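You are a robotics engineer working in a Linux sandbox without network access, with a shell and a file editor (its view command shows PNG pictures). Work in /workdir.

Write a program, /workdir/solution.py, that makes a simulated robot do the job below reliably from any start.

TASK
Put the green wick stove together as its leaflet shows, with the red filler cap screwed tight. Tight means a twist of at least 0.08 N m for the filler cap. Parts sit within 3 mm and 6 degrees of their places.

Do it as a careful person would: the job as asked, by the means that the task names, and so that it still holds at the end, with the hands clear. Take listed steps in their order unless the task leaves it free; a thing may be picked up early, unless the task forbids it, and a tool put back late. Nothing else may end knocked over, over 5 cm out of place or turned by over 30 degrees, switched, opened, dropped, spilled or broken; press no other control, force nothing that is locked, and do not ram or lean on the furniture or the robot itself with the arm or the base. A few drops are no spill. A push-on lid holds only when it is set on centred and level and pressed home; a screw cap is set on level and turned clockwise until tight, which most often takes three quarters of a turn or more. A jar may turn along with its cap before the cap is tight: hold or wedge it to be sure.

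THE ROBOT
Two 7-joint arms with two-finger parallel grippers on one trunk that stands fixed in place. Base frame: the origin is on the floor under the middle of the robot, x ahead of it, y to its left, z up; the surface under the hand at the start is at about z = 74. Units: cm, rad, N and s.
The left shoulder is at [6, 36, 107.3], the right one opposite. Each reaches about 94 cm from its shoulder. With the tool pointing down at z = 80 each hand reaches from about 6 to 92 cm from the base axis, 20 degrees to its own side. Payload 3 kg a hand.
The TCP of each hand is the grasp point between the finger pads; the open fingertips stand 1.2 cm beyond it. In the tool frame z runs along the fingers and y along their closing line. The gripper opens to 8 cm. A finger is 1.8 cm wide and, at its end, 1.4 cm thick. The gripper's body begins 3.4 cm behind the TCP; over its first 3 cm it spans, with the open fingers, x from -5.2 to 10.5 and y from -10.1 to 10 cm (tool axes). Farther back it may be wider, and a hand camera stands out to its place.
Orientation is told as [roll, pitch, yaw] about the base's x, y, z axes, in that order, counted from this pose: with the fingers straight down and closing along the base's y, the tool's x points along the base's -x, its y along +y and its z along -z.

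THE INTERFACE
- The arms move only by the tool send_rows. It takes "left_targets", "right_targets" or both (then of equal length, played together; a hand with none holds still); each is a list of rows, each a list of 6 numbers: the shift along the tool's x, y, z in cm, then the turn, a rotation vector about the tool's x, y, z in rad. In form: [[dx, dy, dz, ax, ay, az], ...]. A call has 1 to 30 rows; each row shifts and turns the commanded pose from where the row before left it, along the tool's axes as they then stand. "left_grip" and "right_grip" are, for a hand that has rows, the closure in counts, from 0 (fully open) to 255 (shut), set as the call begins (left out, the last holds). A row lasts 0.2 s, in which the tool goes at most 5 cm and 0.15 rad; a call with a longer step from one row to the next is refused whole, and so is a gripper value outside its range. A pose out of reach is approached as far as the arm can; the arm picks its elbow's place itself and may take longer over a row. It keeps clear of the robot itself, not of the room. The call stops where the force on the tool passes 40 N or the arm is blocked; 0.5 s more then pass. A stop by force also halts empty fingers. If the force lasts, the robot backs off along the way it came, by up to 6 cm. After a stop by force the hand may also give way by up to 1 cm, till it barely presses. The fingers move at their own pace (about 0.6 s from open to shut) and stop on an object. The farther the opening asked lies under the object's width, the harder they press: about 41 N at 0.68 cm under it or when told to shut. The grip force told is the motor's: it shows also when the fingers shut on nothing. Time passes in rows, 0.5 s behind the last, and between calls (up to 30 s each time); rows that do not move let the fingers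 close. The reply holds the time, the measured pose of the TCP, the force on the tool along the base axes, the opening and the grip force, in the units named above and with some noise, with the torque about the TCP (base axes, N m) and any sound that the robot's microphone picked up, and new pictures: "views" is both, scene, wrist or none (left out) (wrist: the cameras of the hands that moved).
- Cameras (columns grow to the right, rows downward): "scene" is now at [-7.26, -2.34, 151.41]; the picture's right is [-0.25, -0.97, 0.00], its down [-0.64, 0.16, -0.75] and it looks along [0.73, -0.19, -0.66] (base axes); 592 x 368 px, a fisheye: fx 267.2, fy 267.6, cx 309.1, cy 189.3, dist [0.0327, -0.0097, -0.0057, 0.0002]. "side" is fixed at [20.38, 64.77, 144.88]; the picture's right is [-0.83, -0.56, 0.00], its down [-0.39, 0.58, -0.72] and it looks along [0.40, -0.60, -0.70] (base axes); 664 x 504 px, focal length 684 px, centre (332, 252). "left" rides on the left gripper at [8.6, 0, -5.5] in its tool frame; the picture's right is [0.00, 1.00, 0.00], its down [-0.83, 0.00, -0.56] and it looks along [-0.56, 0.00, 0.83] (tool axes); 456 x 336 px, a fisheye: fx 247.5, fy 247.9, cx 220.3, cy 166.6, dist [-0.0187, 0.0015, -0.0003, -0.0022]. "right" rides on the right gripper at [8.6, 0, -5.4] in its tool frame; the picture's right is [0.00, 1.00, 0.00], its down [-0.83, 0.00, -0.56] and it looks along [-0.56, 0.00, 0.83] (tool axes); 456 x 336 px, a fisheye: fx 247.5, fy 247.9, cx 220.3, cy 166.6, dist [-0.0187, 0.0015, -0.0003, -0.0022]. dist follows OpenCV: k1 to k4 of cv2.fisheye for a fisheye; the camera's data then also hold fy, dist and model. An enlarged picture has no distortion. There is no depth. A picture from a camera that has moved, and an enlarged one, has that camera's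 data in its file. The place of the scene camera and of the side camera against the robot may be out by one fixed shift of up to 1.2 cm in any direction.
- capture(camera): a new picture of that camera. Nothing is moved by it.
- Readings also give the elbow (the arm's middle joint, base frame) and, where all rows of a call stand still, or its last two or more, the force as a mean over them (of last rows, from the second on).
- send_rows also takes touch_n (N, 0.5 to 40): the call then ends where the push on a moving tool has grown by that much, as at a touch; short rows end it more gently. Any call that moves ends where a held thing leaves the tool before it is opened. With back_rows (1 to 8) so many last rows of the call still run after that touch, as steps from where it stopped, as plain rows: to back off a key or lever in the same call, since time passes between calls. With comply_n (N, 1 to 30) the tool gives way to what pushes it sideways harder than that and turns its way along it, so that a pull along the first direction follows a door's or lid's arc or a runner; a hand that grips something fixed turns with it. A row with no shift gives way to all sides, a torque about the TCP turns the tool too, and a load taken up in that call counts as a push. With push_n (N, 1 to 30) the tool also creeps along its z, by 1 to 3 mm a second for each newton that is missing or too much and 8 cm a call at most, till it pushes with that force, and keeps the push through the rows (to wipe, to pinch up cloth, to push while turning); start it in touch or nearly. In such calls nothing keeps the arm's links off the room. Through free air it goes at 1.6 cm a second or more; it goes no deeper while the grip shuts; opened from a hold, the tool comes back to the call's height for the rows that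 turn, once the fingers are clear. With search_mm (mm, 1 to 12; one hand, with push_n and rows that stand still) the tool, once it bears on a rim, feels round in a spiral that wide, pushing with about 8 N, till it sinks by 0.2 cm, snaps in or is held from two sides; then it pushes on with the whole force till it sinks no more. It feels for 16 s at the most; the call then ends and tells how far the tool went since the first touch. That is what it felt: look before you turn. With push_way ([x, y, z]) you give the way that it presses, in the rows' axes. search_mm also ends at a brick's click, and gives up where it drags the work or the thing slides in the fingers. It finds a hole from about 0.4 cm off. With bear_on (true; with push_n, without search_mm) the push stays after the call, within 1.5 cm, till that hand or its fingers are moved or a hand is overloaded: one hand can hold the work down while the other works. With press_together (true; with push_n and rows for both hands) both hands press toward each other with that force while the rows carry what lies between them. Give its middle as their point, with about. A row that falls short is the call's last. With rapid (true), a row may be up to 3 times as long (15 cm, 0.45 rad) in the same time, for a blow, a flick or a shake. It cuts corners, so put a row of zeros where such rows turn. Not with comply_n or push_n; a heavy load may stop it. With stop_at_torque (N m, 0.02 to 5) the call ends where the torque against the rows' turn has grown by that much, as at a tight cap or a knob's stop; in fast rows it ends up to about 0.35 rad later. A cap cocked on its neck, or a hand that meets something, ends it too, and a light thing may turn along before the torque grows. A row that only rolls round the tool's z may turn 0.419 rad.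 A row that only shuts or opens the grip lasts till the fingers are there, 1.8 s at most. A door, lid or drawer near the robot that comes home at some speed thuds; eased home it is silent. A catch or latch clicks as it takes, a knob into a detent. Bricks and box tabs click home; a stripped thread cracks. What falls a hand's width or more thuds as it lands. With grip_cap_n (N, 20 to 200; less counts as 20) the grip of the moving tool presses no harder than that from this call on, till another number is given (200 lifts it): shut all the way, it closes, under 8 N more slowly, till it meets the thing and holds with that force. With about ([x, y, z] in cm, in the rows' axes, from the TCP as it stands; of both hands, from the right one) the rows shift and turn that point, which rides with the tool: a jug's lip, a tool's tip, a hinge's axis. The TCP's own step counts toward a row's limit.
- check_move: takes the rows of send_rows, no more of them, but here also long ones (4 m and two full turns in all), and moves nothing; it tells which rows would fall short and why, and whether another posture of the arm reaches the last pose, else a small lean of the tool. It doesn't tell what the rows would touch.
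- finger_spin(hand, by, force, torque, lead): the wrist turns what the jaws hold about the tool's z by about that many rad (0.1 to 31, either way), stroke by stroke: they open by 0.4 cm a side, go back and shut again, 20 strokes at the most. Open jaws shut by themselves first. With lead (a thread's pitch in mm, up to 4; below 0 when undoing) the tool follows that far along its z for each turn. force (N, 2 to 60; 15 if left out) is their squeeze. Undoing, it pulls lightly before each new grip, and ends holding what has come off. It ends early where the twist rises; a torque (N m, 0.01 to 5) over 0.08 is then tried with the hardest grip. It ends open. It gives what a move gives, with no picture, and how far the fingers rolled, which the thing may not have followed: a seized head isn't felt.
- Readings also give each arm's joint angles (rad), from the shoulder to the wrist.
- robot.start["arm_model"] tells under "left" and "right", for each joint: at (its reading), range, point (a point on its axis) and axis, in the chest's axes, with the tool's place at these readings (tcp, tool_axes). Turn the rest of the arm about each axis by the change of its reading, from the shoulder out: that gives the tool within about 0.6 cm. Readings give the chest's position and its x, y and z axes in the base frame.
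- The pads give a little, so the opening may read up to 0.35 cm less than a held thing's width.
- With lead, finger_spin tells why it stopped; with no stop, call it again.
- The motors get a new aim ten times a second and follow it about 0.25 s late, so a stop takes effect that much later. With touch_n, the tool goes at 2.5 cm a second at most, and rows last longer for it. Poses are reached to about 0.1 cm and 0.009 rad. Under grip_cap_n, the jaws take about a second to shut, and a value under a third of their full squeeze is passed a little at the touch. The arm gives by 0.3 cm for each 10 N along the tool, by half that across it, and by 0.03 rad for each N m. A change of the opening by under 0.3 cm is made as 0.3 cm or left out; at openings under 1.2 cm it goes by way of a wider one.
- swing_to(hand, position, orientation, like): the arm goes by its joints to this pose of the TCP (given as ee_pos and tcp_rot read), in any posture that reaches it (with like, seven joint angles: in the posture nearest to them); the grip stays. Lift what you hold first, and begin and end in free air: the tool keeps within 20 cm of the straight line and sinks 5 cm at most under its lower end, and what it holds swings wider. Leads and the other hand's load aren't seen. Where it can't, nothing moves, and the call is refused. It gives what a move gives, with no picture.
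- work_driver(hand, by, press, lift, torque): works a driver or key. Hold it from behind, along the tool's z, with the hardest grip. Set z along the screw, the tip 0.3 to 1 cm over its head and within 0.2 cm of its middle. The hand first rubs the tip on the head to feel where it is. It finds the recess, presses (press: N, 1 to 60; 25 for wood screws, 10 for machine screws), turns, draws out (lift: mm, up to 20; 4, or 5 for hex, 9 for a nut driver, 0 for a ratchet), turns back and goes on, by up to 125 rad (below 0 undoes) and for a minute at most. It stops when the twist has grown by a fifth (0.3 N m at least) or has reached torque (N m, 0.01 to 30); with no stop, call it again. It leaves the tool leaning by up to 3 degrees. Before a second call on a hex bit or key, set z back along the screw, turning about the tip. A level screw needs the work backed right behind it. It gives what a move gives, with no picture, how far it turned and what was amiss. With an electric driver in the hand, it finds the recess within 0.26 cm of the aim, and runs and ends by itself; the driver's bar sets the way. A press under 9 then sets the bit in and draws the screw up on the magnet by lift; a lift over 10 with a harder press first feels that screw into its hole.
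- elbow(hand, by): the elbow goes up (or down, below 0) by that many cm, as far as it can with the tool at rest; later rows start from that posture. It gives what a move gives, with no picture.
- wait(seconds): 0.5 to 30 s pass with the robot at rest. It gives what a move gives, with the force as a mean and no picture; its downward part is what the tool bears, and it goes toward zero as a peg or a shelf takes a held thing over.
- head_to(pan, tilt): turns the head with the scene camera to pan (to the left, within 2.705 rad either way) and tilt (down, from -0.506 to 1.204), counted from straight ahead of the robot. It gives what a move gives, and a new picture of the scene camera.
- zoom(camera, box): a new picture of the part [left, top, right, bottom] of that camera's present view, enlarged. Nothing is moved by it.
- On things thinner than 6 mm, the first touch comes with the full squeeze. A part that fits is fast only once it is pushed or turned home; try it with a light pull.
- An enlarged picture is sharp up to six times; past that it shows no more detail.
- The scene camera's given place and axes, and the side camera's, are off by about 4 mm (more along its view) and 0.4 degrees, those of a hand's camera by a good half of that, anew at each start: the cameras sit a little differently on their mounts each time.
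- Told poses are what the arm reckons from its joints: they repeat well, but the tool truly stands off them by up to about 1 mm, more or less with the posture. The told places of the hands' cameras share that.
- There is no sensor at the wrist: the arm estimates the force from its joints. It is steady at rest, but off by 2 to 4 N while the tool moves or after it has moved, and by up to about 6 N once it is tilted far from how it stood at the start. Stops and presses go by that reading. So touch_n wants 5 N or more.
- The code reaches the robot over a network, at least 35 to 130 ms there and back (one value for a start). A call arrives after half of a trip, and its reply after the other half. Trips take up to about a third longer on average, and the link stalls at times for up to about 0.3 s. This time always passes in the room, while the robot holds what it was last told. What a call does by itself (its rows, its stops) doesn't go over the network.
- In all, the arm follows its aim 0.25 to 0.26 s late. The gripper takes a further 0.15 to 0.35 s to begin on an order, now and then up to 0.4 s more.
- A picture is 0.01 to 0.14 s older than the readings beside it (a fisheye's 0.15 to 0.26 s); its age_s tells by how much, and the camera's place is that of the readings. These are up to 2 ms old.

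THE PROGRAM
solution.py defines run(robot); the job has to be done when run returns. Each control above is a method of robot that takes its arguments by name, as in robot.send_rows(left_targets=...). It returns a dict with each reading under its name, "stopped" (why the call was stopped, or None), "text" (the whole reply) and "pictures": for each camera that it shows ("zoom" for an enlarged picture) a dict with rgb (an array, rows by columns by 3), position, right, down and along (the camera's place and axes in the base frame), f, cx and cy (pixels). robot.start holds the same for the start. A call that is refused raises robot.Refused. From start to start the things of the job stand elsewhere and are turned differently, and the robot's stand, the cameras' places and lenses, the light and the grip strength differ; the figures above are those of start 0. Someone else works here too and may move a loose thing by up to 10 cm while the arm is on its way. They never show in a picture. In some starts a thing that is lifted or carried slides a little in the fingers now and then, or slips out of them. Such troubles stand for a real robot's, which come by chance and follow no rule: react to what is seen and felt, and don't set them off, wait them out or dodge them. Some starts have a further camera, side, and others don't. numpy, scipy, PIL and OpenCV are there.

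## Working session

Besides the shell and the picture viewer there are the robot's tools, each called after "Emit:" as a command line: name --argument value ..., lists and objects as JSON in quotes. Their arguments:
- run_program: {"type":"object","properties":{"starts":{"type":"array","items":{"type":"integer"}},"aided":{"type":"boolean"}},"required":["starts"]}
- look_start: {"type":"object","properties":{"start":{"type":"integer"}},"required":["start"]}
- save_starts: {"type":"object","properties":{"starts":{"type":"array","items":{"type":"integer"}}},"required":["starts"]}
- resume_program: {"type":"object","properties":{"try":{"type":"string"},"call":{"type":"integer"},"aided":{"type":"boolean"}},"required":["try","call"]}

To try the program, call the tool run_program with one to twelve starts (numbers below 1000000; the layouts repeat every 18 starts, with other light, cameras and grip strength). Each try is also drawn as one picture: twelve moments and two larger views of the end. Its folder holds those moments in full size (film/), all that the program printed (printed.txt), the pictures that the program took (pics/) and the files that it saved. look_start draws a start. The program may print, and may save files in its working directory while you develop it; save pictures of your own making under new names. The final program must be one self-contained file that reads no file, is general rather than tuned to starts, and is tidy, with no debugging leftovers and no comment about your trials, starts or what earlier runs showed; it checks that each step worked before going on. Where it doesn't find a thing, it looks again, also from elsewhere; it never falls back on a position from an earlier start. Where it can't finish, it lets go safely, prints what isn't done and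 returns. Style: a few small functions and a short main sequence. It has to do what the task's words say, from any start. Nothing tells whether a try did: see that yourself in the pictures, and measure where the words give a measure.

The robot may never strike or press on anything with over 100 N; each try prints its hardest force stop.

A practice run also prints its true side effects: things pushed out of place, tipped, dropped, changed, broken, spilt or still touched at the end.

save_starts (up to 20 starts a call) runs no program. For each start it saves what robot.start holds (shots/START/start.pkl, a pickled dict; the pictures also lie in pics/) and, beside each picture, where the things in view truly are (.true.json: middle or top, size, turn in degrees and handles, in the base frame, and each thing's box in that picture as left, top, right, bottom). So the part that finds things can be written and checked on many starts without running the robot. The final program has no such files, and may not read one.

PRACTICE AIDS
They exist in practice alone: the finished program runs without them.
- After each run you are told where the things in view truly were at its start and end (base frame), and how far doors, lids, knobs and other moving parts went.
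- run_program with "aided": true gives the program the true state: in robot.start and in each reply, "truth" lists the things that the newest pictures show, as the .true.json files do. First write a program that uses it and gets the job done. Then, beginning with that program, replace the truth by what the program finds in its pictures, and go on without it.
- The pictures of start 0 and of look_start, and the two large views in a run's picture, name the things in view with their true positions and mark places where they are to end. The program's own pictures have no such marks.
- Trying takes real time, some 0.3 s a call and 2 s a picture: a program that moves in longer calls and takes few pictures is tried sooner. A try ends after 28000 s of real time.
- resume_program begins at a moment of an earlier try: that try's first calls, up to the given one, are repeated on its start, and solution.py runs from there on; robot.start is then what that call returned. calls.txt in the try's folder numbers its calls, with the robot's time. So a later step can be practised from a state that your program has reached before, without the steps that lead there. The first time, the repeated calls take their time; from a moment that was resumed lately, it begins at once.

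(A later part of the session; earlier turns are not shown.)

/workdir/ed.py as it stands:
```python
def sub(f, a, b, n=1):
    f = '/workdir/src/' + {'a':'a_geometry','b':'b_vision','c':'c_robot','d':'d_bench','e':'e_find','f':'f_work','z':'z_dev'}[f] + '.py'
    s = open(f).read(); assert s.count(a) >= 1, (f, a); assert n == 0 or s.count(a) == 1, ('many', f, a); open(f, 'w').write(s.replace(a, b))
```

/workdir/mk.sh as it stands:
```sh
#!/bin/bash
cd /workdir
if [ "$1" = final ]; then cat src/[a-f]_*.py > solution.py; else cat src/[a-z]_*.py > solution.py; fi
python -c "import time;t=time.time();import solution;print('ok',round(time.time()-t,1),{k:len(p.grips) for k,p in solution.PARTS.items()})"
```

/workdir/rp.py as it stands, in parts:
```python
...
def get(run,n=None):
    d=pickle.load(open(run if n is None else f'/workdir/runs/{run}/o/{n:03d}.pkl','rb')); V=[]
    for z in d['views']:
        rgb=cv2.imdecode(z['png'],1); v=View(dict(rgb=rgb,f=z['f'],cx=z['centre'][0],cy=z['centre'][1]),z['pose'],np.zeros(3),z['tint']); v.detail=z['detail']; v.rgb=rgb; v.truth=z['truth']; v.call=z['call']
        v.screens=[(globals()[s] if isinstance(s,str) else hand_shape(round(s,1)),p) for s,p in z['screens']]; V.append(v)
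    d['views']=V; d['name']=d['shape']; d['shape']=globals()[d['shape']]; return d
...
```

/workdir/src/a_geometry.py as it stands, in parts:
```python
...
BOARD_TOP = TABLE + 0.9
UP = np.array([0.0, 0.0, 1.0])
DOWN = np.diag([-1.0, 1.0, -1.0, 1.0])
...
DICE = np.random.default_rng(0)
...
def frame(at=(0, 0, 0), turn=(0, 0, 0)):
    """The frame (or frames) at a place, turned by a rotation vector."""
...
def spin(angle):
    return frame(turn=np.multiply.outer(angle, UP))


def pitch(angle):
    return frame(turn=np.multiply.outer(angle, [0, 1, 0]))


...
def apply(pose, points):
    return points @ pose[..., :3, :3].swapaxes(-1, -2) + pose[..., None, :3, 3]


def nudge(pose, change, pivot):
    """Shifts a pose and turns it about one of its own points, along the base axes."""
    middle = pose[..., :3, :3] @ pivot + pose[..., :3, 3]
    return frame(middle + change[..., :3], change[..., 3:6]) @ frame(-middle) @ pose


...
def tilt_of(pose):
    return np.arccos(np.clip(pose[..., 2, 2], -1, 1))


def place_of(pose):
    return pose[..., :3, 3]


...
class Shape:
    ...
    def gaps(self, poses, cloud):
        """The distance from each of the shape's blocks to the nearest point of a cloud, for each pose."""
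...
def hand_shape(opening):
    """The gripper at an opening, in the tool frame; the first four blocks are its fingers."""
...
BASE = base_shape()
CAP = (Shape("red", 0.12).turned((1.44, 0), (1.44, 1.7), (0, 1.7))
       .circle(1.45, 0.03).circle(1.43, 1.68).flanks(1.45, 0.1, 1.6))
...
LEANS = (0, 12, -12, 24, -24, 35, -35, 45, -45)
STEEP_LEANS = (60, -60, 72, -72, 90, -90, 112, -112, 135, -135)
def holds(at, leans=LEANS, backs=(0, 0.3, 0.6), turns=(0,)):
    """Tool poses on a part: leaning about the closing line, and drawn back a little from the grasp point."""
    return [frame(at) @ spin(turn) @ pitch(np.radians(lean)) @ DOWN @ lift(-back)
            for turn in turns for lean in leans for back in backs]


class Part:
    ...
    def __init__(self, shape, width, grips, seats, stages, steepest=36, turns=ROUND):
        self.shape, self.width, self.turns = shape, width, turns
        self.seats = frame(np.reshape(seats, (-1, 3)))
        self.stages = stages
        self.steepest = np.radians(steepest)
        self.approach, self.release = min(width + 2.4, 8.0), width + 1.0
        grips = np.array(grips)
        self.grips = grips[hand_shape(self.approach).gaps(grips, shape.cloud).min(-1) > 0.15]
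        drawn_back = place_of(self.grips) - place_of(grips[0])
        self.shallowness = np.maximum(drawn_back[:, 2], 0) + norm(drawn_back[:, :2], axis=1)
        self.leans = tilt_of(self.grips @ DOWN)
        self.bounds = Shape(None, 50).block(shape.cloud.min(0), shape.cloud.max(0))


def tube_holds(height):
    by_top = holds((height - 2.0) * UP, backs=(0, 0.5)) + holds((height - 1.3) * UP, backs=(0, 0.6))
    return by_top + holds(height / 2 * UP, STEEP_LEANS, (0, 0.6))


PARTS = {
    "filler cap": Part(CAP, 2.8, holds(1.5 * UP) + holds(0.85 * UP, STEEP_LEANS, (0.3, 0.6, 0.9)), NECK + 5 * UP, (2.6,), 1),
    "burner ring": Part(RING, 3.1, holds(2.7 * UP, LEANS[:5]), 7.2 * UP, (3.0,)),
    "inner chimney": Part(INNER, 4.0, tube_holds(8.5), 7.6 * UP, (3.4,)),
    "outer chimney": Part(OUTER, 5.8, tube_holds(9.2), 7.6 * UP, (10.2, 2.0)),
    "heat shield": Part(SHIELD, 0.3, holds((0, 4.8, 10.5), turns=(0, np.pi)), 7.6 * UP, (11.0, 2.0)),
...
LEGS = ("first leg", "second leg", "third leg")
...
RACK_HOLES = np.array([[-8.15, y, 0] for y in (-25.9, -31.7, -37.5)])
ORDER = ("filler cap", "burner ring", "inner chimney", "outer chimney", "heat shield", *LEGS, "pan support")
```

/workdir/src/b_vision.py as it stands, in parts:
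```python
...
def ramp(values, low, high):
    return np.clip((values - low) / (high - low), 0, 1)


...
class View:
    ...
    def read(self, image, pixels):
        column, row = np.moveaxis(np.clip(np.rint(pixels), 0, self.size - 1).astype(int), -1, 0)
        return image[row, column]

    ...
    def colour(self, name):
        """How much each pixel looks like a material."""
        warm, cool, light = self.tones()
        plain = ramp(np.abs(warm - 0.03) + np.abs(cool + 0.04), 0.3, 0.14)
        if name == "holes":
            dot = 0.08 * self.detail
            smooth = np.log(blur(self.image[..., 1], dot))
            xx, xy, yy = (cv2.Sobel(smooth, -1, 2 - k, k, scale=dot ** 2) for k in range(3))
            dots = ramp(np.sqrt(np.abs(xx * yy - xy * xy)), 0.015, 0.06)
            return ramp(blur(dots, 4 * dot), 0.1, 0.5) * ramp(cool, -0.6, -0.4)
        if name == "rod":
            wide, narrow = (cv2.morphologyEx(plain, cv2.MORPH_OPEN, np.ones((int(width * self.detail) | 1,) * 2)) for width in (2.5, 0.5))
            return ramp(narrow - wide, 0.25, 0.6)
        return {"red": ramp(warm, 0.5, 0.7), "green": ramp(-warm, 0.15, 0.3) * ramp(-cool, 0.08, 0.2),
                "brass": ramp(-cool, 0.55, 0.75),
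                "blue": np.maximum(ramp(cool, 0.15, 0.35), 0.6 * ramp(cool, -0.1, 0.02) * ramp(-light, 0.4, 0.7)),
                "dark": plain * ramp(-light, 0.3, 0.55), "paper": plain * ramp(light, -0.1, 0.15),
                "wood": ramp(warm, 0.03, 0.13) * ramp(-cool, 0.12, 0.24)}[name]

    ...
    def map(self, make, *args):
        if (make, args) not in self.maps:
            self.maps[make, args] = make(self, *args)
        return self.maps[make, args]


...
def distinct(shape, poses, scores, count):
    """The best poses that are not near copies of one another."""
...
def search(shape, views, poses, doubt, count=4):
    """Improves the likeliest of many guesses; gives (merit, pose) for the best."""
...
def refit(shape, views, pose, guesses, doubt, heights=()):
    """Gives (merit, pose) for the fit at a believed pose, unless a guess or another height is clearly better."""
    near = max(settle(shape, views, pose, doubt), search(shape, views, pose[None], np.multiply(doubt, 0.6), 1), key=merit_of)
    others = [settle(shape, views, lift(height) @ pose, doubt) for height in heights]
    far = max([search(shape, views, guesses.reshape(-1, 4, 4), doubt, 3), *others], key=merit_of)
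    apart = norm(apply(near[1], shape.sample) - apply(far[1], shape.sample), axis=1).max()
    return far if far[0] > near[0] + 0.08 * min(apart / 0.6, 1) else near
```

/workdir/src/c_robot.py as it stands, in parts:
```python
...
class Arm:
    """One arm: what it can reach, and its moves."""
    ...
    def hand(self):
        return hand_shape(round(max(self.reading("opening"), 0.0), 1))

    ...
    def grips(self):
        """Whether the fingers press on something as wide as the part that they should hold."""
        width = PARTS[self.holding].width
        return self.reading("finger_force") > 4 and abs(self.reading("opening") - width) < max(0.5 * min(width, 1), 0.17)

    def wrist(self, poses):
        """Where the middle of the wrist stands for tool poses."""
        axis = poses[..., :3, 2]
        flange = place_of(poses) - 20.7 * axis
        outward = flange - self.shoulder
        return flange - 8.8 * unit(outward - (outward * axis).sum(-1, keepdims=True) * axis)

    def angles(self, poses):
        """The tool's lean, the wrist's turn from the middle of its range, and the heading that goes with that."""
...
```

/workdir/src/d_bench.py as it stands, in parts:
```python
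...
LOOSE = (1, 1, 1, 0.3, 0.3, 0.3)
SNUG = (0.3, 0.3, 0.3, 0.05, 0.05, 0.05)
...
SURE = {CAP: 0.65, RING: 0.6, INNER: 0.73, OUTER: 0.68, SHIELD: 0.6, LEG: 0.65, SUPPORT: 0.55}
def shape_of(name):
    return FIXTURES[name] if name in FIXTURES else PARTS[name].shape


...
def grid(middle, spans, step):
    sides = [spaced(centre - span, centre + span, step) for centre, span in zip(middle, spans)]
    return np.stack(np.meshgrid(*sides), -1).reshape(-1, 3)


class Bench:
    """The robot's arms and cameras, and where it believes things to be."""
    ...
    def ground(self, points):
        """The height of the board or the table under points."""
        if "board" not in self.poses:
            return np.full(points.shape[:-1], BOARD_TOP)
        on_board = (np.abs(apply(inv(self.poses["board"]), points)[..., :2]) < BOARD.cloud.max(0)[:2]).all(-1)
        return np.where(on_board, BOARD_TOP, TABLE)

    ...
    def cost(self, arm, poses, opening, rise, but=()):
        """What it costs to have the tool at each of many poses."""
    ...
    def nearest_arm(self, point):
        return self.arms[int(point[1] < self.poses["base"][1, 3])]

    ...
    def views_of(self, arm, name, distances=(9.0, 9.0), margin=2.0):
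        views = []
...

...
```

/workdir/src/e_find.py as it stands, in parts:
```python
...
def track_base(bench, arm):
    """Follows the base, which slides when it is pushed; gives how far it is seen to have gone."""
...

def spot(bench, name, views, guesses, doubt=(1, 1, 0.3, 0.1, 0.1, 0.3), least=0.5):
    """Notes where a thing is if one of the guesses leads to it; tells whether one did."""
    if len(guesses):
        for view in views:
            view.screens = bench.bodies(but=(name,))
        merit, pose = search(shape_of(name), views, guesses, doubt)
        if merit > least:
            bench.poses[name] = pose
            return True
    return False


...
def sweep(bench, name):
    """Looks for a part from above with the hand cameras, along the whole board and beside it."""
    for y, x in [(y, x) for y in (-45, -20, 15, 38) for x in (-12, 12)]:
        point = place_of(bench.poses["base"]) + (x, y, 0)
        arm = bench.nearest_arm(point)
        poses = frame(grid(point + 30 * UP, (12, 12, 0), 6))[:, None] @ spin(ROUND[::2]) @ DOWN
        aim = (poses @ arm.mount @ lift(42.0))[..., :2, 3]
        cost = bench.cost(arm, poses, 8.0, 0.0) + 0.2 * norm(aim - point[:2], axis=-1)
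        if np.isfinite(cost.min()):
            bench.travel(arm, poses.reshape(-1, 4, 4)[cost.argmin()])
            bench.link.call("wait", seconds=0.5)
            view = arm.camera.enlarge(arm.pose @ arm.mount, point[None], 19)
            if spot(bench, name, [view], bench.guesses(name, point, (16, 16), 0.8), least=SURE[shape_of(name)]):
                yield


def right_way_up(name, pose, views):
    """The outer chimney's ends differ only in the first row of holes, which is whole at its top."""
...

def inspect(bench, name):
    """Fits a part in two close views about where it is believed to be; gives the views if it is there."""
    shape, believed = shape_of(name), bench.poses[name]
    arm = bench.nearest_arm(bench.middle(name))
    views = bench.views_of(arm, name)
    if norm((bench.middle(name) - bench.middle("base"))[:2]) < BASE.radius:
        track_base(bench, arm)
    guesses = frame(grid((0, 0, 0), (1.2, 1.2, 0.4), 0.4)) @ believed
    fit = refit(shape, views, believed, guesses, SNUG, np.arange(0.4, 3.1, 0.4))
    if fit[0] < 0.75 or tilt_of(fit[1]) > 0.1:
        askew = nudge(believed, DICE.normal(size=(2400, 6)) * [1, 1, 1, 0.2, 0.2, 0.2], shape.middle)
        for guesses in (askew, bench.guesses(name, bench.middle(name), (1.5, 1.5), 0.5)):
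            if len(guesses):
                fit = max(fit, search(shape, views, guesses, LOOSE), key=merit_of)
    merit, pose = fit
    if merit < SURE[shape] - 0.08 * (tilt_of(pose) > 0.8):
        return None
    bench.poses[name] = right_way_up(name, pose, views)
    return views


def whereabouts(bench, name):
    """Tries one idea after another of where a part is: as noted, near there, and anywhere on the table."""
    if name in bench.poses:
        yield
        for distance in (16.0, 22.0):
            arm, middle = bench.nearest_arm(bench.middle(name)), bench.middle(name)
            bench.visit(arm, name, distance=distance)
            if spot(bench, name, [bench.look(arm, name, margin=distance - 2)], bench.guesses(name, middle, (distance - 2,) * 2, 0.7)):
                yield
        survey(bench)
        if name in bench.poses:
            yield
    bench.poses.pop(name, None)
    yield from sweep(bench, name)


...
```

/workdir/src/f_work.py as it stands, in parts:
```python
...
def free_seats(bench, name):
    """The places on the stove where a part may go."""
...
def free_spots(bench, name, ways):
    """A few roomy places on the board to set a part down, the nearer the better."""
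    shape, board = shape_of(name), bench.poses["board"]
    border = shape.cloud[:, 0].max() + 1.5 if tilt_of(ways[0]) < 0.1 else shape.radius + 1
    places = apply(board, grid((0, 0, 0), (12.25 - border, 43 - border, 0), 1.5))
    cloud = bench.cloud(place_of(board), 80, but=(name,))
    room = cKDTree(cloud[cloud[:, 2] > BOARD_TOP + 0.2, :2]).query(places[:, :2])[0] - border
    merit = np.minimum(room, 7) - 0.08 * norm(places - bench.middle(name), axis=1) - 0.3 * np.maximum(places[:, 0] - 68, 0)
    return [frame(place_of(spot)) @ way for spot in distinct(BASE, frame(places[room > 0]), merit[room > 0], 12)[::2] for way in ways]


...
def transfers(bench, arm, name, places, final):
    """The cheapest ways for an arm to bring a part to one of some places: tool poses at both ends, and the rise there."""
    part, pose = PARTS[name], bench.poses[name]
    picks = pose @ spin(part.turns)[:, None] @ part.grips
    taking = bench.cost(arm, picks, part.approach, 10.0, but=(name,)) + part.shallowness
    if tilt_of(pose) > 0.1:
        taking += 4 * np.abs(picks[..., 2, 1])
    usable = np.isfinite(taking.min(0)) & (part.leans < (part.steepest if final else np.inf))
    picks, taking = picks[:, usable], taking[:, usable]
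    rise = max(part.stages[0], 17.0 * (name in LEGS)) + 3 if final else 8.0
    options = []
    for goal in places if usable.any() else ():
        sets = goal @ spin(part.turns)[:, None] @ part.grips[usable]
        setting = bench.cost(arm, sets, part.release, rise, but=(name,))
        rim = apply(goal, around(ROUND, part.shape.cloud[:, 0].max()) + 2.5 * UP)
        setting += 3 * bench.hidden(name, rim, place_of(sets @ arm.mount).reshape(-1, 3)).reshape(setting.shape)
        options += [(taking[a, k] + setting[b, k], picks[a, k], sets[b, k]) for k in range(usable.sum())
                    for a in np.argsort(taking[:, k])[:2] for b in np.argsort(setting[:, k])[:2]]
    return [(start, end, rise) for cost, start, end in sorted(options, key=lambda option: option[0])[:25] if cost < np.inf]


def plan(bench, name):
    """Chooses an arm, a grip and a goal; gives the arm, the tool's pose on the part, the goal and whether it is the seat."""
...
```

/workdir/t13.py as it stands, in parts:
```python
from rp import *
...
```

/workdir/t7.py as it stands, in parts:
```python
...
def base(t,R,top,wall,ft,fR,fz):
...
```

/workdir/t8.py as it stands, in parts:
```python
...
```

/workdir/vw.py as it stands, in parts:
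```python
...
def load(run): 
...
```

```bash
cd /workdir && python - <<'EOF'
from ed import sub
sub('b','            return ramp(narrow - wide, 0.25, 0.6)\n','            return np.maximum(0.3 * plain, narrow - wide)\n')
s=open('src/e_find.py').read()
a=s.index('def inspect'); b=s.index('def whereabouts')
s=s[:a]+'''def inspect(bench, name, again=True):
    """Fits a part in two close views about where it is believed to be; gives the views if it is there."""
    shape, believed, middle = shape_of(name), bench.poses[name], bench.middle(name)
    arm = bench.nearest_arm(middle)
    views = bench.views_of(arm, name)
    if norm((middle - bench.middle("base"))[:2]) < BASE.radius:
        track_base(bench, arm)
    guesses = frame(grid((0, 0, 0), (1.2, 1.2, 0.4), 0.4)) @ believed
    fit = refit(shape, views, believed, guesses, SNUG, np.arange(0.4, 3.1, 0.4))
    if fit[0] < 0.75 or tilt_of(fit[1]) > 0.1:
        askew = nudge(believed, DICE.normal(size=(2400, 6)) * [1, 1, 1, 0.2, 0.2, 0.2], shape.middle)
        for guesses in (askew, bench.guesses(name, middle, (1.5, 1.5), 0.5)):
            if len(guesses):
                fit = max(fit, search(shape, views, guesses, LOOSE), key=merit_of)
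    merit, pose = fit
    if again and merit > 0.5 and cKDTree(apply(believed, shape.cloud)).query(apply(pose, shape.cloud))[0].max() > 2:
        bench.poses[name] = pose
        return inspect(bench, name, again=False)
    if merit < SURE[shape] - 0.08 * (tilt_of(pose) > 0.8):
        return None
    bench.poses[name] = right_way_up(name, pose, views)
    return views


'''+s[b:]
open('src/e_find.py','w').write(s)
sub('e','''bench.guesses(name, middle, (distance - 2,) * 2, 0.7)):''','''bench.guesses(name, middle, (distance - 2,) * 2, 0.7)):''')
sub('e','doubt=(1, 1, 0.3, 0.1, 0.1, 0.3), least=0.5):','doubt=(1, 1, 0.3, 0.1, 0.1, 0.3), least=0.45):')
sub('e','least=SURE[shape_of(name)]):','least=0.5 if name in LEGS else 0.62):')
EOF
./mk.sh; python t13.py; python t8.py 016_start12 017_start0 017_start1 017_start16 | grep "('LEG"
cat > sim.py <<'EOF'
# offline planner check on the true layouts (no robot, can_pass always true)
from rp import *
import json
class FakeLink:
    def __init__(s,start): s.readings=dict(start); s.robot=s; s.start=start
    Refused=KeyError
def mkbench(s):
    start=pickle.load(open(f'shots/{s}/start.pkl','rb'))
    class R: pass
    r=R(); r.start=start; b=Bench(r); T={}
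    for f in glob.glob(f'shots/{s}/pics/*.true.json'):
        for t in json.load(open(f))['things']: T[t['name']]=t
    for f in glob.glob(f'runs/01*_start{s}/o/0[0-6]*.pkl'):
        for v in pickle.load(open(f,'rb'))['views']:
            for t in v['truth'] or []: T.setdefault(t['name'],t)
    t=T['stove base']; base=frame([*t['centre'][:2],74.9],UP*np.radians(t['yaw']+90))
    b.poses['base']=b.poses['board']=base
    b.poses['leaflet']=frame(place_of(base)+(33,12,-.9))
    for k,l in enumerate(LEGS): b.poses[l]=base@frame(RACK_HOLES[k])
    for n in ORDER:
        if n in LEGS: continue
        if n not in T: print('  missing',n); continue
        t=T[n]; sh=shape_of(n); c=np.array(t['centre'])
        if t['tilt']>60: R_=spin(np.radians(YAW.get((s,n),t['yaw']+90)))@pitch(np.pi/2)
        elif t['tilt']>3: R_=base@frame(-place_of(base))@pitch(np.radians(t['tilt'])); R_[:3,3]=0
        else: R_=spin(np.radians(t['yaw']+90))
        b.poses[n]=frame(c)@R_@frame(-sh.middle)
    return b
YAW={}
Arm.can_pass=lambda s,p:True
Bench.visit=lambda *a,**k:None
def simulate(b,names=ORDER):
    for n in names:
        if n not in b.poses: continue
        out=[]
        for k in range(5):
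            t=time.time()
            try: arm,grip,goal,final=plan(b,n)
            except Trouble as e: out.append('NO WAY'); break
            l=lambda p:round(float(np.degrees(tilt_of(p@DOWN))))
            out.append(f"{arm.side[0]}{l(b.poses[n]@grip)}>{l(goal@grip)} g{place_of(grip)[2]:.1f}"+('' if final else f' to {place_of(goal)[:2].round()} t{np.degrees(tilt_of(goal)):.0f}')+(f' {time.time()-t:.0f}s' if time.time()-t>5 else ''))
            b.poses[n]=goal if tilt_of(goal)>.8 or final else frame((*place_of(goal)[:2],BOARD_TOP))
            if final: break
        b.mounted.append(n)
        yield n,out
if __name__=='__main__':
  for s in map(int,sys.argv[1:]):
    b=mkbench(s); print(s,place_of(b.poses['base'])[:2],' | '.join(f"{n.split()[0][:3]} "+', '.join(o) for n,o in simulate(b)),flush=True)
EOF
time python sim.py 0 1 2 3 4 5 6 7 8 9 10 11 12 13 14 15 16 17
```

```text
ok 0.4 {'filler cap': 57, 'burner ring': 15, 'inner chimney': 50, 'outer chimney': 42, 'heat shield': 54, 'pan support': 26, 'first leg': 29, 'second leg': 29, 'third leg': 29}
101 0.5 [41.74 24.94 75.29] [-0.1  -1.    0.02] 0.82 0.3s
102 0.49 [41.17 25.15 75.44] [ 0.08  0.99 -0.08] 0.64 0.3s
111 0.57 [42.   25.26 75.56] [-0.12 -0.99  0.12] 0.73 0.4s
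112 0.64 [74.88 30.24 74.23] [-0.18 -0.97 -0.13] 0.38 0.3s
117 0.62 [63.6  59.43 74.5 ] [ 0.07 -0.99 -0.12] 0.3 0.3s
('LEG', 'conf', True) 38 [0.58 0.6  0.77 0.8  0.81]
('LEG', 'hand', False) 18 [0.58 0.59 0.62 0.63 0.64]
('LEG', 'hand', True) 53 [0.62 0.69 0.76 0.81 0.83]
('LEG', 'lying', False) 14 [0.25 0.25 0.52 0.63 0.63]
('LEG', 'stove', True) 18 [0.73 0.74 0.82 0.85 0.86]
('LEG', 'table', False) 5 [0.15 0.15 0.36 0.52 0.52]
('LEG', 'table', True) 20 [0.75 0.75 0.82 0.86 0.87]
0 [57.4 -4.5] fil l0>0 g1.8 | bur l0>0 g2.7 | inn r0>0 g6.5 | out r0>0 g7.2 | hea r0>0 g10.8 | fir r0>0 g12.4 | sec r0>0 g12.4 | thi r0>0 g12.4 | pan l0>0 g2.2
1 [61.6 -4.6] fil l12>12 g1.8 to [70. 15.] t0, l0>0 g1.8 | bur l0>0 g2.7 | inn r0>0 g6.5 | out r0>0 g4.6 to [59. 12.] t90, l45>45 g7.6 to [67. 15.] t0, l0>0 g7.2 | hea r0>0 g10.8 | fir r0>0 g12.4 | sec r0>0 g12.4 | thi r0>0 g12.4 | pan l0>0 g2.2
2 [52.6  5.9] fil l0>0 g1.8 | bur l0>0 g2.7 | inn r0>0 g6.5 | out r0>0 g7.2 | hea r0>0 g10.8 | fir r0>0 g12.4 | sec r0>0 g12.4 | thi r0>0 g12.4 | pan l0>0 g2.2
3 [60.8 -0.9] fil l0>0 g1.8 | bur l0>0 g2.7 | inn r0>0 g6.5 | out r12>12 g7.2 | hea r0>0 g10.8 | fir r0>0 g12.4 | sec r0>0 g12.4 | thi r0>0 g12.4 | pan l0>0 g2.2
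4 [41.6 -5. ] fil l0>0 g1.8 | bur l0>0 g2.7 | inn r0>0 g6.5 | out r0>0 g7.2 | hea r0>0 g10.8 | fir r12>12 g12.4 | sec r12>12 g12.4 | thi r12>12 g12.4 | pan l0>0 g2.2
5 [77.6  1.3] fil NO WAY | bur l0>0 g2.7 | inn r12>12 g6.5 | out r12>12 g7.2 | hea r0>0 g10.8 | fir r35>35 g12.4 | sec r24>24 g12.4 | thi r0>0 g12.4 | pan l0>0 g2.2
6 [62.6 -1.3] fil l0>0 g1.8 | bur l0>0 g2.7 | inn r0>0 g6.5 | out r0>15 g4.6 to [69. 20.] t90, l45>45 g7.6 to [68. 19.] t0, l0>0 g7.2 | hea r0>0 g10.8 | fir r0>0 g12.4 | sec r0>0 g12.4 | thi r0>0 g12.4 | pan l0>0 g2.2
7 [46.5 -9.2] fil l0>0 g1.8 | bur l0>0 g2.7 | inn r45>45 g6.5 to [54.  9.] t0, l0>0 g6.5 | out r0>0 g7.2 | hea r0>0 g10.8 | fir r0>0 g12.4 | sec r0>0 g12.4 | thi r0>0 g12.4 | pan l0>0 g2.2
8 [51.4 -1. ] fil l0>0 g1.8 | bur l0>0 g2.7 | inn l0>0 g4.2 to [50. 16.] t90, l45>45 g6.5 to [42. 16.] t0, l0>0 g6.5 | out r14>0 g7.2 | hea r0>0 g10.8 | fir r0>0 g12.4 | sec r0>0 g12.4 | thi r0>0 g12.4 | pan l0>0 g2.2
9 [47.9 -4.7] fil l0>0 g1.8 | bur l0>0 g2.7 | inn r0>0 g6.5 | out r0>0 g7.2 | hea r0>0 g10.8 | fir r0>0 g12.4 | sec r0>0 g12.4 | thi r0>0 g12.4 | pan l0>0 g2.2
10 [56.5 -4.5] fil l21>12 g1.8 to [66. 10.] t0, l0>0 g1.8 | bur l0>0 g2.7 | inn l45>45 g6.5 to [48. 16.] t0, l0>0 g6.5 | out r45>45 g7.9 to [ 63. -42.] t0, r0>0 g7.2 | hea r0>0 g10.8 | fir r0>0 g12.4 | sec r0>0 g12.4 | thi r0>0 g12.4 | pan l0>0 g2.2
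11 [50.8 -0.1] fil r27>0 g1.8 | bur l0>0 g2.7 | inn r24>24 g6.5 | out r0>0 g7.2 | hea r0>0 g10.8 | fir r0>0 g12.4 | sec r0>0 g12.4 | thi r0>0 g12.4 | pan l0>0 g2.2
12 [55.7 -4.6] fil l0>0 g1.8 | bur l0>0 g2.7 | inn r0>0 g6.5 | out r0>0 g7.2 | hea r0>0 g10.8 | fir r0>0 g12.4 | sec r0>0 g12.4 | thi r0>0 g12.4 | pan l0>0 g2.2
13 [54.1 -9.2] fil l0>0 g1.8 | bur l0>0 g2.7 | inn r0>0 g6.5 | out r45>45 g7.9 to [ 59. -27.] t0, r0>0 g7.2 | hea r0>0 g10.8 | fir r0>0 g12.4 | sec r0>0 g12.4 | thi r0>0 g12.4 | pan l0>0 g2.2
14 [45.7 -4. ] fil l0>0 g1.8 | bur l0>0 g2.7 | inn r12>12 g6.5 | out r0>0 g7.2 | hea r0>0 g10.8 | fir r0>0 g12.4 | sec r0>0 g12.4 | thi r0>0 g12.4 | pan l0>0 g2.2
15 [54.8 -5.4] fil l0>0 g1.8 | bur l0>0 g2.7 | inn r0>0 g6.5 | out r0>0 g7.2 | hea r0>0 g10.8 | fir r0>0 g12.4 | sec r0>0 g12.4 | thi r0>0 g12.4 | pan l0>0 g2.2
16 [49.7  4.1] fil l0>0 g1.8 | bur l0>0 g2.7 | inn r24>24 g6.5 | out r0>0 g7.2 | hea r0>0 g10.8 | fir r0>0 g12.4 | sec r0>0 g12.4 | thi r0>0 g12.4 | pan l0>0 g2.2
17 [56.  11.2] fil l0>0 g1.8 | bur l0>0 g2.7 | inn r0>0 g6.5 | out r0>0 g7.2 | hea r0>0 g10.8 | fir r0>0 g12.4 | sec r0>0 g12.4 | thi r0>0 g12.4 | pan l0>0 g2.2
real	2m19.931s
user	2m17.426s
sys	0m2.121s
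```

```bash
cd /workdir && cat > t15.py <<'EOF'
from sim import *
b=mkbench(5); n='filler cap'; part=PARTS[n]; pose=b.poses[n]; pose=pose@spin(np.arctan2(pose[2,1],pose[2,0])); arm=b.arms[0]
print(pose, apply(pose,CAP.cloud)[:,2].min())
picks=(pose@spin(part.turns)[:,None]@part.grips).reshape(-1,4,4)
lean,wound,_=arm.angles(picks); lean=np.degrees(norm(lean,axis=-1)); st=norm(arm.wrist(picks)-arm.shoulder,axis=-1)
cloud=b.cloud(place_of(pose),30,(n,)); hand=hand_shape(part.approach)
for k in np.argsort(st+(lean>55)*100+(abs(wound)>2.6)*100)[:22]:
    c=apply(picks[k],hand.cloud)
    print(place_of(picks[k]),f'lean {lean[k]:.0f} wound {wound[k]:.1f} st {st[k]:.1f} ycl {picks[k,2,1]:.2f} wristz {arm.wrist(picks[k])[2]:.1f} ground {(c[:,2]-b.ground(c)).min():.2f}',hand.gaps(picks[k][None],cloud)[0])
m=b.link.robot.start['arm_model']['left']; print(m)
EOF
python t15.py
```

```text
[[-0.89 -0.03  0.45 90.81]
 [ 0.03 -1.   -0.02 17.81]
 [ 0.45  0.    0.89 74.64]
 [ 0.    0.    0.    1.  ]] 73.99101803268788
[90.6  18.04 76.02] lean 46 wound -2.4 st 69.5 ycl 0.12 wristz 84.5 ground -0.04 [0.42 1.36 0.29 0.42 0.69 0.27 7.92 1.03 2.43]
[90.6  18.04 76.02] lean 46 wound 0.8 st 69.5 ycl -0.12 wristz 84.5 ground -4.40 [0.29 0.42 0.42 1.36 0.69 0.27 0.   6.62 2.43]
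[90.56 17.82 76.04] lean 45 wound 1.0 st 69.5 ycl -0.00 wristz 84.9 ground -4.03 [0.   1.05 0.   1.05 0.65 0.   0.   7.15 0.42]
[90.56 17.82 76.04] lean 45 wound -2.2 st 69.5 ycl 0.00 wristz 84.9 ground 0.55 [0.   1.05 0.   1.05 0.65 0.   8.03 1.37 0.42]
[90.8  17.96 75.82] lean 46 wound -2.4 st 69.8 ycl 0.12 wristz 84.3 ground -0.25 [0.12 1.11 0.29 0.26 0.62 0.27 7.79 0.73 2.24]
[90.8  17.96 75.82] lean 46 wound 0.8 st 69.8 ycl -0.12 wristz 84.3 ground -4.61 [0.29 0.26 0.12 1.11 0.62 0.27 0.   6.4  2.24]
[90.78 17.81 75.82] lean 45 wound 1.0 st 69.8 ycl -0.00 wristz 84.7 ground -4.24 [0.   0.91 0.   0.91 0.8  0.   0.   6.93 0.42]
[90.78 17.81 75.82] lean 45 wound -2.2 st 69.8 ycl 0.00 wristz 84.7 ground 0.34 [0.   0.91 0.   0.91 0.8  0.   7.88 1.14 0.42]
[90.68 18.25 75.98] lean 50 wound -2.6 st 69.9 ycl 0.23 wristz 85.9 ground -0.57 [0.58 1.73 0.58 0.41 0.18 0.04 7.79 0.49 1.29]
[90.68 18.25 75.98] lean 50 wound 0.6 st 69.9 ycl -0.23 wristz 85.9 ground -4.97 [0.58 0.41 0.58 1.73 0.18 0.04 0.   6.02 1.29]
[91.   17.88 75.61] lean 46 wound 0.8 st 70.0 ycl -0.12 wristz 84.1 ground -4.81 [0.29 0.17 0.   0.89 0.5  0.27 0.   6.19 2.06]
[91.   17.88 75.61] lean 46 wound -2.4 st 70.0 ycl 0.12 wristz 84.1 ground -0.35 [0.   0.89 0.29 0.17 0.5  0.27 7.67 0.44 2.06]
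[90.99 17.81 75.61] lean 45 wound 1.0 st 70.1 ycl -0.00 wristz 84.5 ground -4.45 [0.   0.86 0.   0.86 0.98 0.   0.   6.73 0.42]
[90.99 17.81 75.61] lean 45 wound -2.2 st 70.1 ycl 0.00 wristz 84.5 ground 0.13 [0.   0.86 0.   0.86 0.98 0.   7.74 0.94 0.42]
[90.85 18.1  75.79] lean 50 wound -2.6 st 70.1 ycl 0.23 wristz 85.8 ground -0.57 [0.41 1.58 0.71 0.41 0.   0.   7.55 0.19 1.09]
[90.85 18.1  75.79] lean 50 wound 0.6 st 70.1 ycl -0.23 wristz 85.8 ground -5.17 [0.71 0.41 0.41 1.58 0.   0.   0.   5.84 1.09]
[90.58 17.6  76.02] lean 46 wound -2.0 st 70.2 ycl -0.12 wristz 86.8 ground -0.04 [0.28 0.45 0.27 1.39 0.72 0.   7.93 0.6  0.  ]
[90.58 17.6  76.02] lean 46 wound 1.1 st 70.2 ycl 0.12 wristz 86.8 ground -4.40 [0.27 1.39 0.28 0.45 0.72 0.   0.   6.62 0.  ]
[91.03 17.95 75.59] lean 50 wound -2.6 st 70.4 ycl 0.23 wristz 85.6 ground -0.77 [0.38 1.31 0.89 0.41 0.   0.   7.31 0.   0.94]
[91.03 17.95 75.59] lean 50 wound 0.6 st 70.4 ycl -0.23 wristz 85.6 ground -5.36 [0.89 0.41 0.38 1.31 0.   0.   0.   5.67 0.94]
[90.79 17.67 75.82] lean 46 wound 1.1 st 70.4 ycl 0.12 wristz 86.6 ground -4.61 [0.16 1.13 0.28 0.26 0.59 0.   0.   6.4  0.  ]
[90.79 17.67 75.82] lean 46 wound -2.0 st 70.4 ycl -0.12 wristz 86.6 ground -0.25 [0.28 0.26 0.16 1.13 0.59 0.   7.79 0.66 0.  ]
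{'at': [0.08151, -0.03368, 0.12689, 2.1026, 0.00471, 1.07233, 0.20543], 'range': [[-2.86234, 2.86234], [-1.72788, 1.72788], [-2.86234, 2.86234], [0.10472, 3.03687], [-2.86234, 2.86234], [-0.57596, 3.12414], [-3.64774, 2.07694]], 'point': [[6.0, 36.0, 0.0], [6.0, 36.0, 0.0], [4.94, 36.09, 31.58], [13.01, 34.38, 31.86], [49.88, 26.64, 20.75], [49.88, 26.64, 20.75], [58.49, 24.84, 10.05]], 'axis': [[0.0, 0.0, -1.0], [0.0814, 0.9967, 0.0], [0.0335, -0.0027, -0.9994], [0.2067, 0.9784, 0.0043], [-0.8598, 0.1796, 0.4781], [0.2045, 0.9789, 0.0002], [0.0, -0.0002, 1.0]], 'slides': [False, False, False, False, False, False, False], 'tcp': [58.49, 24.84, 0.05], 'tool_axes': [[-1.0, 0.0006, 0.0], [0.0006, 1.0, 0.0002], [0.0, 0.0002, -1.0]]}
```

```bash
cd /workdir && python - <<'EOF'
from ed import sub
sub('a','holds(1.5 * UP) + holds(0.85 * UP, STEEP_LEANS, (0.3, 0.6, 0.9))','CAP_HOLDS')
sub('a','''PARTS = {
''','''CAP_HOLDS = holds(1.5 * UP, LEANS + STEEP_LEANS[:4]) + holds(0.85 * UP, STEEP_LEANS, (0.3, 0.6))
LEG_HOLDS = holds(12.4 * UP, backs=(0, 0.5)) + holds(12 * UP, (45, -45), (1.52,)) + holds(7 * UP, STEEP_LEANS, (0.8,))
PARTS = {
''')
sub('a','''LEG_HOLDS = holds(12.4 * UP, backs=(0, 0.5)) + holds(12 * UP, (45, -45), (1.52,)) + holds(7 * UP, STEEP_LEANS, (0.8,))
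PARTS.update''','PARTS.update')
EOF
python sim.py 5; cat > t16.py <<'EOF'
# random lying parts: can the planner deal with them?
from sim import *
rng=np.random.default_rng(int(sys.argv[1]))
for trial in range(int(sys.argv[2])):
    s=int(rng.integers(18)); b=mkbench(s); n=['inner chimney','outer chimney','second leg','heat shield','first leg'][trial%5]
    for m in ORDER[:ORDER.index(n)]:
        b.poses[m]=free_seats(b,m)[0]; b.mounted.append(m)
    c=b.middle(n); old=b.poses.pop(n); sh=shape_of(n); cl=b.cloud(c,40); cl=cl[cl[:,2]>75.1]; tree=cKDTree(cl)
    G=b.guesses(n,c,(8,8),1.0); G=G[np.abs(G[:,2,2])<.1]
    for p in G[rng.permutation(len(G))]:
        w=apply(p,sh.cloud)
        if tree.query(w)[0].min()>.4 and np.ptp(b.ground(w[w[:,2]<w[:,2].min()+.2]))==0: break
    b.poses[n]=p
    print(s,n,place_of(b.poses['base'])[:2],b.middle(n),p[:2,2],[o for _,o in simulate(b,[n])][0],flush=True)
EOF
(python t16.py 1 15 > /tmp/o1 &  python t16.py 2 15 > /tmp/o2; wait); cat /tmp/o1 /tmp/o2
```

```text
5 [77.6  1.3] fil l34>33 g1.8 to [88. 23.] t27, l12>12 g2.1 to [85. 26.] t0, l12>12 g1.8 to [69. 28.] t0, l0>0 g1.8 | bur l0>0 g2.7 | inn r12>12 g6.5 | out r12>12 g7.2 | hea r0>0 g10.8 | fir r35>35 g12.4 | sec r24>24 g12.4 | thi r0>0 g12.4 | pan l0>0 g2.2
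8 inner chimney [51.4 -1. ] [ 32.2 -36.3  75.9] [0.26 0.97] ['l0>0 g4.2 to [50. 15.] t90', 'r45>45 g6.5 to [42. 21.] t0', 'l0>0 g6.5']
2 outer chimney [52.6  5.9] [57.4  -9.7  77.65] [ 0.26 -0.97] ['NO WAY']
10 second leg [56.5 -4.5] [ 56.35 -38.2   75.5 ] [-0.5  -0.87] ['NO WAY']
1 heat shield [61.6 -4.6] [ 71.1  -32.    79.71] [0. 1.] ['r45>45 g10.5 to [ 69. -41.] t0', 'r0>0 g10.8']
8 first leg [51.4 -1. ] [ 47.7  -21.04  75.5 ] [ 0.87 -0.5 ] ['r45>45 g13.1']
4 inner chimney [41.6 -5. ] [ 54.9 -50.7  75.9] [-0.87 -0.5 ] ['r0>0 g4.2 to [38. 12.] t90', 'r45>45 g6.5 to [32. 16.] t0', 'l0>0 g6.5']
6 outer chimney [62.6 -1.3] [ 83.2  -16.4   76.75] [-0.71  0.71] ['NO WAY']
7 second leg [46.5 -9.2] [ 30.8  -47.75  74.6 ] [-0.26 -0.97] ['r45>45 g13.1']
9 heat shield [47.9 -4.7] [ 64.6  -33.5   78.81] [0.26 0.97] ['r45>45 g10.5 to [ 54. -38.] t0', 'r0>0 g10.8']
0 first leg [57.4 -4.5] [ 55.8  -26.25  75.5 ] [ 0.97 -0.26] ['r45>45 g13.1']
9 inner chimney [47.9 -4.7] [ 46.1 -25.1  76.8] [-0.87  0.5 ] ['r22>22 g4.0 to [45. 17.] t90', 'l45>45 g6.5 to [41. 15.] t0', 'l0>0 g6.5']
12 outer chimney [55.7 -4.6] [ 63.9  -20.46  77.65] [-0. -1.] ['r0>0 g4.6 to [65. 15.] t90', 'l45>45 g7.6 to [63. 16.] t0', 'l0>0 g7.2']
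13 second leg [54.1 -9.2] [ 53.95 -39.9   75.5 ] [-0.5  -0.87] ['r0>0 g7.0 to [ 50. -33.] t90', 'r45>45 g13.1']
11 heat shield [50.8 -0.1] [ 57.1  -35.6   79.71] [0.71 0.71] ['r45>45 g10.5 to [ 58. -35.] t0', 'r0>0 g10.8']
16 first leg [49.7  4.1] [ 47.46 -18.07  75.5 ] [-0.26 -0.97] ['l0>0 g7.0 to [ 47. -18.] t90', 'r45>45 g13.1']
15 inner chimney [54.8 -5.4] [ 50.8 -26.7  76.8] [-0. -1.] ['NO WAY']
16 outer chimney [49.7  4.1] [ 48.8  -18.1   77.65] [-0.26  0.97] ['NO WAY']
0 second leg [57.4 -4.5] [ 56.7  -33.05  75.5 ] [0.71 0.71] ['r45>45 g13.1']
16 heat shield [49.7  4.1] [ 53.8  -28.4   79.71] [ 0.26 -0.97] ['r45>45 g10.5 to [ 57. -25.] t0', 'r0>0 g10.8']
16 first leg [49.7  4.1] [ 36.46 -27.07  74.6 ] [0. 1.] ['NO WAY']
5 inner chimney [77.6  1.3] [ 77.  -14.2  76.8] [-0.5  -0.87] ['NO WAY']
10 outer chimney [56.5 -4.5] [ 49.8  -53.    76.75] [0.5  0.87] ['r0>0 g4.6 to [ 61. -37.] t90', 'r45>45 g7.6 to [ 64. -43.] t0', 'r0>0 g7.2']
2 second leg [52.6  5.9] [ 36.45 -20.8   74.6 ] [0.5  0.87] ['r0>0 g7.0 to [ 49. -22.] t90', 'r45>45 g13.1']
9 heat shield [47.9 -4.7] [ 54.6  -37.5   79.71] [-0.5   0.87] ['r45>45 g10.5 to [ 54. -26.] t0', 'r0>0 g10.8']
6 first leg [62.6 -1.3] [ 61.   -22.05  75.5 ] [-0.5   0.87] ['r0>0 g7.0 to [ 62. -17.] t90', 'r45>45 g13.1']
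10 inner chimney [56.5 -4.5] [ 31.2 -14.7  75.9] [-0.97  0.26] ['l45>45 g6.5 to [48. 16.] t0', 'l0>0 g6.5']
17 outer chimney [56.  11.2] [73.4  -0.3  76.75] [ 0.71 -0.71] ['r15>0 g4.6 to [58. -4.] t90', 'r45>45 g7.9 to [64. -8.] t0', 'r0>0 g7.2']
14 second leg [45.7 -4. ] [ 42.55 -35.7   75.5 ] [-0.97 -0.26] ['NO WAY']
3 heat shield [60.8 -0.9] [ 69.6  -24.5   79.71] [0. 1.] ['NO WAY']
12 first leg [55.7 -4.6] [ 49.65 -24.2   75.5 ] [ 0.71 -0.71] ['r0>0 g7.0 to [ 52. -23.] t90', 'r45>45 g13.1']
```

```bash
cd /workdir && python - <<'EOF'
from ed import sub
sub('a','''def tube_holds(height):
    by_top = holds((height - 2.0) * UP, backs=(0, 0.5)) + holds((height - 1.3) * UP, backs=(0, 0.6))
    return by_top + holds(height / 2 * UP, STEEP_LEANS, (0, 0.6))
''','''def side_holds(heights, backs):
    return [hold for height in heights for hold in holds(height * UP, STEEP_LEANS, backs)]


def tube_holds(height):
    by_top = holds((height - 2.0) * UP, backs=(0, 0.5)) + holds((height - 1.3) * UP, backs=(0, 0.6))
    return by_top + side_holds((1.0, height / 2, height - 1.0), (0, 0.7))
''')
sub('a','holds(0.85 * UP, STEEP_LEANS, (0.3, 0.6))','side_holds((0.85,), (0.3, 0.6))')
sub('a','holds(7 * UP, STEEP_LEANS, (0.8,))','side_holds((1, 4, 7, 10, 13), (0.8, 1.5))')
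sub('a','''        drawn_back = place_of(self.grips) - place_of(grips[0])
        self.shallowness = np.maximum(drawn_back[:, 2], 0) + norm(drawn_back[:, :2], axis=1)
        self.leans = tilt_of(self.grips @ DOWN)
''','''        self.leans = tilt_of(self.grips @ DOWN)
        off = place_of(self.grips) - place_of(grips[0])
        off_middle = np.abs(place_of(self.grips)[:, 2] - shape.middle[2]) / shape.radius
        self.weakness = norm(off[:, :2], axis=1) + np.where(self.leans < 0.8, np.maximum(off[:, 2], 0), off_middle)
''')
sub('f','part.shallowness','part.weakness')
sub('f','''    for goal in places if usable.any() else ():
        sets = goal @ spin(part.turns)[:, None] @ part.grips[usable]
        setting = bench.cost(arm, sets, part.release, rise, but=(name,))
''','''    for rank, goal in enumerate(places if usable.any() else ()):
        sets = goal @ spin(part.turns)[:, None] @ part.grips[usable]
        setting = bench.cost(arm, sets, part.release, rise, but=(name,)) + 0.1 * rank
''')
EOF
python sim.py 5; (python t16.py 1 15 > /tmp/o1 &  python t16.py 2 15 > /tmp/o2; wait); cat /tmp/o1 /tmp/o2 | cut -c1-200
```

```text
5 [77.6  1.3] fil l34>34 g1.8 to [86. 26.] t27, l12>12 g2.1 to [86. 26.] t0, l12>12 g2.1 to [86. 26.] t0, l12>12 g2.1 to [86. 26.] t0, l12>12 g2.1 to [86. 26.] t0 | bur l0>0 g2.7 | inn r12>12 g6.5 | out r12>12 g7.2 | hea r0>0 g10.8 | fir r35>35 g12.4 | sec r24>24 g12.4 | thi r0>0 g12.4 | pan l0>0 g2.2
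8 inner chimney [51.4 -1. ] [ 32.2 -36.3  75.9] [0.26 0.97] ['l0>0 g4.2 to [48. 15.] t90', 'l45>45 g6.5 to [44. 18.] t0', 'l0>0 g6.5']
2 outer chimney [52.6  5.9] [57.4  -9.7  77.65] [ 0.26 -0.97] ['NO WAY']
10 second leg [56.5 -4.5] [ 56.35 -38.2   75.5 ] [-0.5  -0.87] ['r0>0 g4.0 to [ 60. -31.] t90', 'r45>45 g13.1']
1 heat shield [61.6 -4.6] [ 71.1  -32.    79.71] [0. 1.] ['r45>45 g10.5 to [ 69. -32.] t0', 'r0>0 g10.8']
8 first leg [51.4 -1. ] [ 47.7  -21.04  75.5 ] [ 0.87 -0.5 ] ['r45>45 g13.1']
4 inner chimney [41.6 -5. ] [ 54.9 -50.7  75.9] [-0.87 -0.5 ] ['r0>0 g7.5 to [39. 14.] t90', 'r45>45 g6.5 to [34. 13.] t0', 'l0>0 g6.5']
6 outer chimney [62.6 -1.3] [ 83.2  -16.4   76.75] [-0.71  0.71] ['r30>30 g8.6 to [73. 22.] t90', 'l45>45 g7.6 to [68. 21.] t0', 'l0>0 g7.2']
7 second leg [46.5 -9.2] [ 30.8  -47.75  74.6 ] [-0.26 -0.97] ['r45>45 g13.1']
9 heat shield [47.9 -4.7] [ 64.6  -33.5   78.81] [0.26 0.97] ['r45>45 g10.5 to [ 54. -34.] t0', 'r0>0 g10.8']
0 first leg [57.4 -4.5] [ 55.8  -26.25  75.5 ] [ 0.97 -0.26] ['r45>45 g13.1']
9 inner chimney [47.9 -4.7] [ 46.1 -25.1  76.8] [-0.87  0.5 ] ['r22>22 g4.0 to [46. 16.] t90 6s', 'r45>45 g6.5 to [42. 15.] t0', 'l0>0 g6.5']
12 outer chimney [55.7 -4.6] [ 63.9  -20.46  77.65] [-0. -1.] ['r0>0 g8.2 to [66. 13.] t90', 'l45>45 g7.6 to [63. 16.] t0', 'l0>0 g7.2']
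13 second leg [54.1 -9.2] [ 53.95 -39.9   75.5 ] [-0.5  -0.87] ['r0>0 g4.0 to [ 50. -33.] t90', 'r45>45 g13.1']
11 heat shield [50.8 -0.1] [ 57.1  -35.6   79.71] [0.71 0.71] ['r45>45 g10.5 to [ 58. -35.] t0', 'r0>0 g10.8']
16 first leg [49.7  4.1] [ 47.46 -18.07  75.5 ] [-0.26 -0.97] ['r0>0 g4.0 to [ 47. -18.] t90', 'r45>45 g13.1']
15 inner chimney [54.8 -5.4] [ 50.8 -26.7  76.8] [-0. -1.] ['NO WAY']
16 outer chimney [49.7  4.1] [ 48.8  -18.1   77.65] [-0.26  0.97] ['r18>18 g8.2 to [ 52. -16.] t90 5s', 'r45>45 g7.6 to [ 58. -15.] t0', 'r0>0 g7.2']
0 second leg [57.4 -4.5] [ 56.7  -33.05  75.5 ] [0.71 0.71] ['r45>45 g13.1']
16 heat shield [49.7  4.1] [ 53.8  -28.4   79.71] [ 0.26 -0.97] ['r45>45 g10.5 to [ 57. -28.] t0', 'r0>0 g10.8']
16 first leg [49.7  4.1] [ 36.46 -27.07  74.6 ] [0. 1.] ['NO WAY']
5 inner chimney [77.6  1.3] [ 77.  -14.2  76.8] [-0.5  -0.87] ['NO WAY']
10 outer chimney [56.5 -4.5] [ 49.8  -53.    76.75] [0.5  0.87] ['r0>0 g4.6 to [ 60. -37.] t90', 'r45>45 g7.6 to [ 62. -43.] t0', 'r0>0 g7.2']
2 second leg [52.6  5.9] [ 36.45 -20.8   74.6 ] [0.5  0.87] ['r0>0 g7.0 to [ 49. -22.] t90', 'r45>45 g13.1']
9 heat shield [47.9 -4.7] [ 54.6  -37.5   79.71] [-0.5   0.87] ['r45>45 g10.5 to [ 54. -37.] t0', 'r0>0 g10.8']
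6 first leg [62.6 -1.3] [ 61.   -22.05  75.5 ] [-0.5   0.87] ['r0>15 g10.0 to [ 62. -41.] t90 7s', 'r45>45 g13.1']
10 inner chimney [56.5 -4.5] [ 31.2 -14.7  75.9] [-0.97  0.26] ['l45>45 g6.5 to [48. 14.] t0', 'l0>0 g6.5']
17 outer chimney [56.  11.2] [73.4  -0.3  76.75] [ 0.71 -0.71] ['r0>0 g1.0 to [58. -5.] t90 5s', 'r45>45 g7.6 to [64. -8.] t0', 'r0>0 g7.2']
14 second leg [45.7 -4. ] [ 42.55 -35.7   75.5 ] [-0.97 -0.26] ['r0>0 g4.0 to [ 42. -31.] t90', 'r45>45 g13.1']
3 heat shield [60.8 -0.9] [ 69.6  -24.5   79.71] [0. 1.] ['NO WAY']
12 first leg [55.7 -4.6] [ 49.65 -24.2   75.5 ] [ 0.71 -0.71] ['r0>0 g7.0 to [ 51. -29.] t90 6s', 'r45>45 g13.1']
```

```bash
cd /workdir && python - <<'EOF'
from ed import sub
sub('f','''    merit = np.minimum(room, 7) - 0.08 * norm(places - bench.middle(name), axis=1) - 0.3 * np.maximum(places[:, 0] - 68, 0)
    return [frame(place_of(spot)) @ way for spot in distinct(BASE, frame(places[room > 0]), merit[room > 0], 12)[::2] for way in ways]
''','''    reach = np.min([norm(places - arm.shoulder, axis=1) for arm in bench.arms], axis=0)
    merit = np.minimum(room, 7) - 0.08 * norm(places - bench.middle(name), axis=1)
    usable = (room > 0) & (reach < 78)
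    return [spot @ way for spot in distinct(BASE, frame(places[usable]), merit[usable], 12)[::2] for way in ways]
''')
EOF
python sim.py 5 6 8 && ./mk.sh
```

```text
5 [77.6  1.3] fil l34>33 g1.8 to [69. 29.] t27, l0>0 g1.8 | bur l0>0 g2.7 | inn r12>12 g6.5 | out r12>12 g7.2 | hea r0>0 g10.8 | fir r35>35 g12.4 | sec r24>24 g12.4 | thi r0>0 g12.4 | pan l0>0 g2.2
6 [62.6 -1.3] fil l0>0 g1.8 | bur l0>0 g2.7 | inn r0>0 g6.5 | out r0>15 g4.6 to [69. 20.] t90, l45>45 g7.6 to [65. 20.] t0, l0>0 g7.2 | hea r0>0 g10.8 | fir r0>0 g12.4 | sec r0>0 g12.4 | thi r0>0 g12.4 | pan l0>0 g2.2
8 [51.4 -1. ] fil l0>0 g1.8 | bur l0>0 g2.7 | inn l0>0 g4.2 to [48. 16.] t90 6s, l45>45 g6.5 to [44. 18.] t0, l0>0 g6.5 | out r14>0 g7.2 | hea r0>0 g10.8 | fir r0>0 g12.4 | sec r0>0 g12.4 | thi r0>0 g12.4 | pan l0>0 g2.2
ok 0.4 {'filler cap': 59, 'burner ring': 15, 'inner chimney': 79, 'outer chimney': 68, 'heat shield': 54, 'pan support': 26, 'first leg': 107, 'second leg': 107, 'third leg': 107}
```

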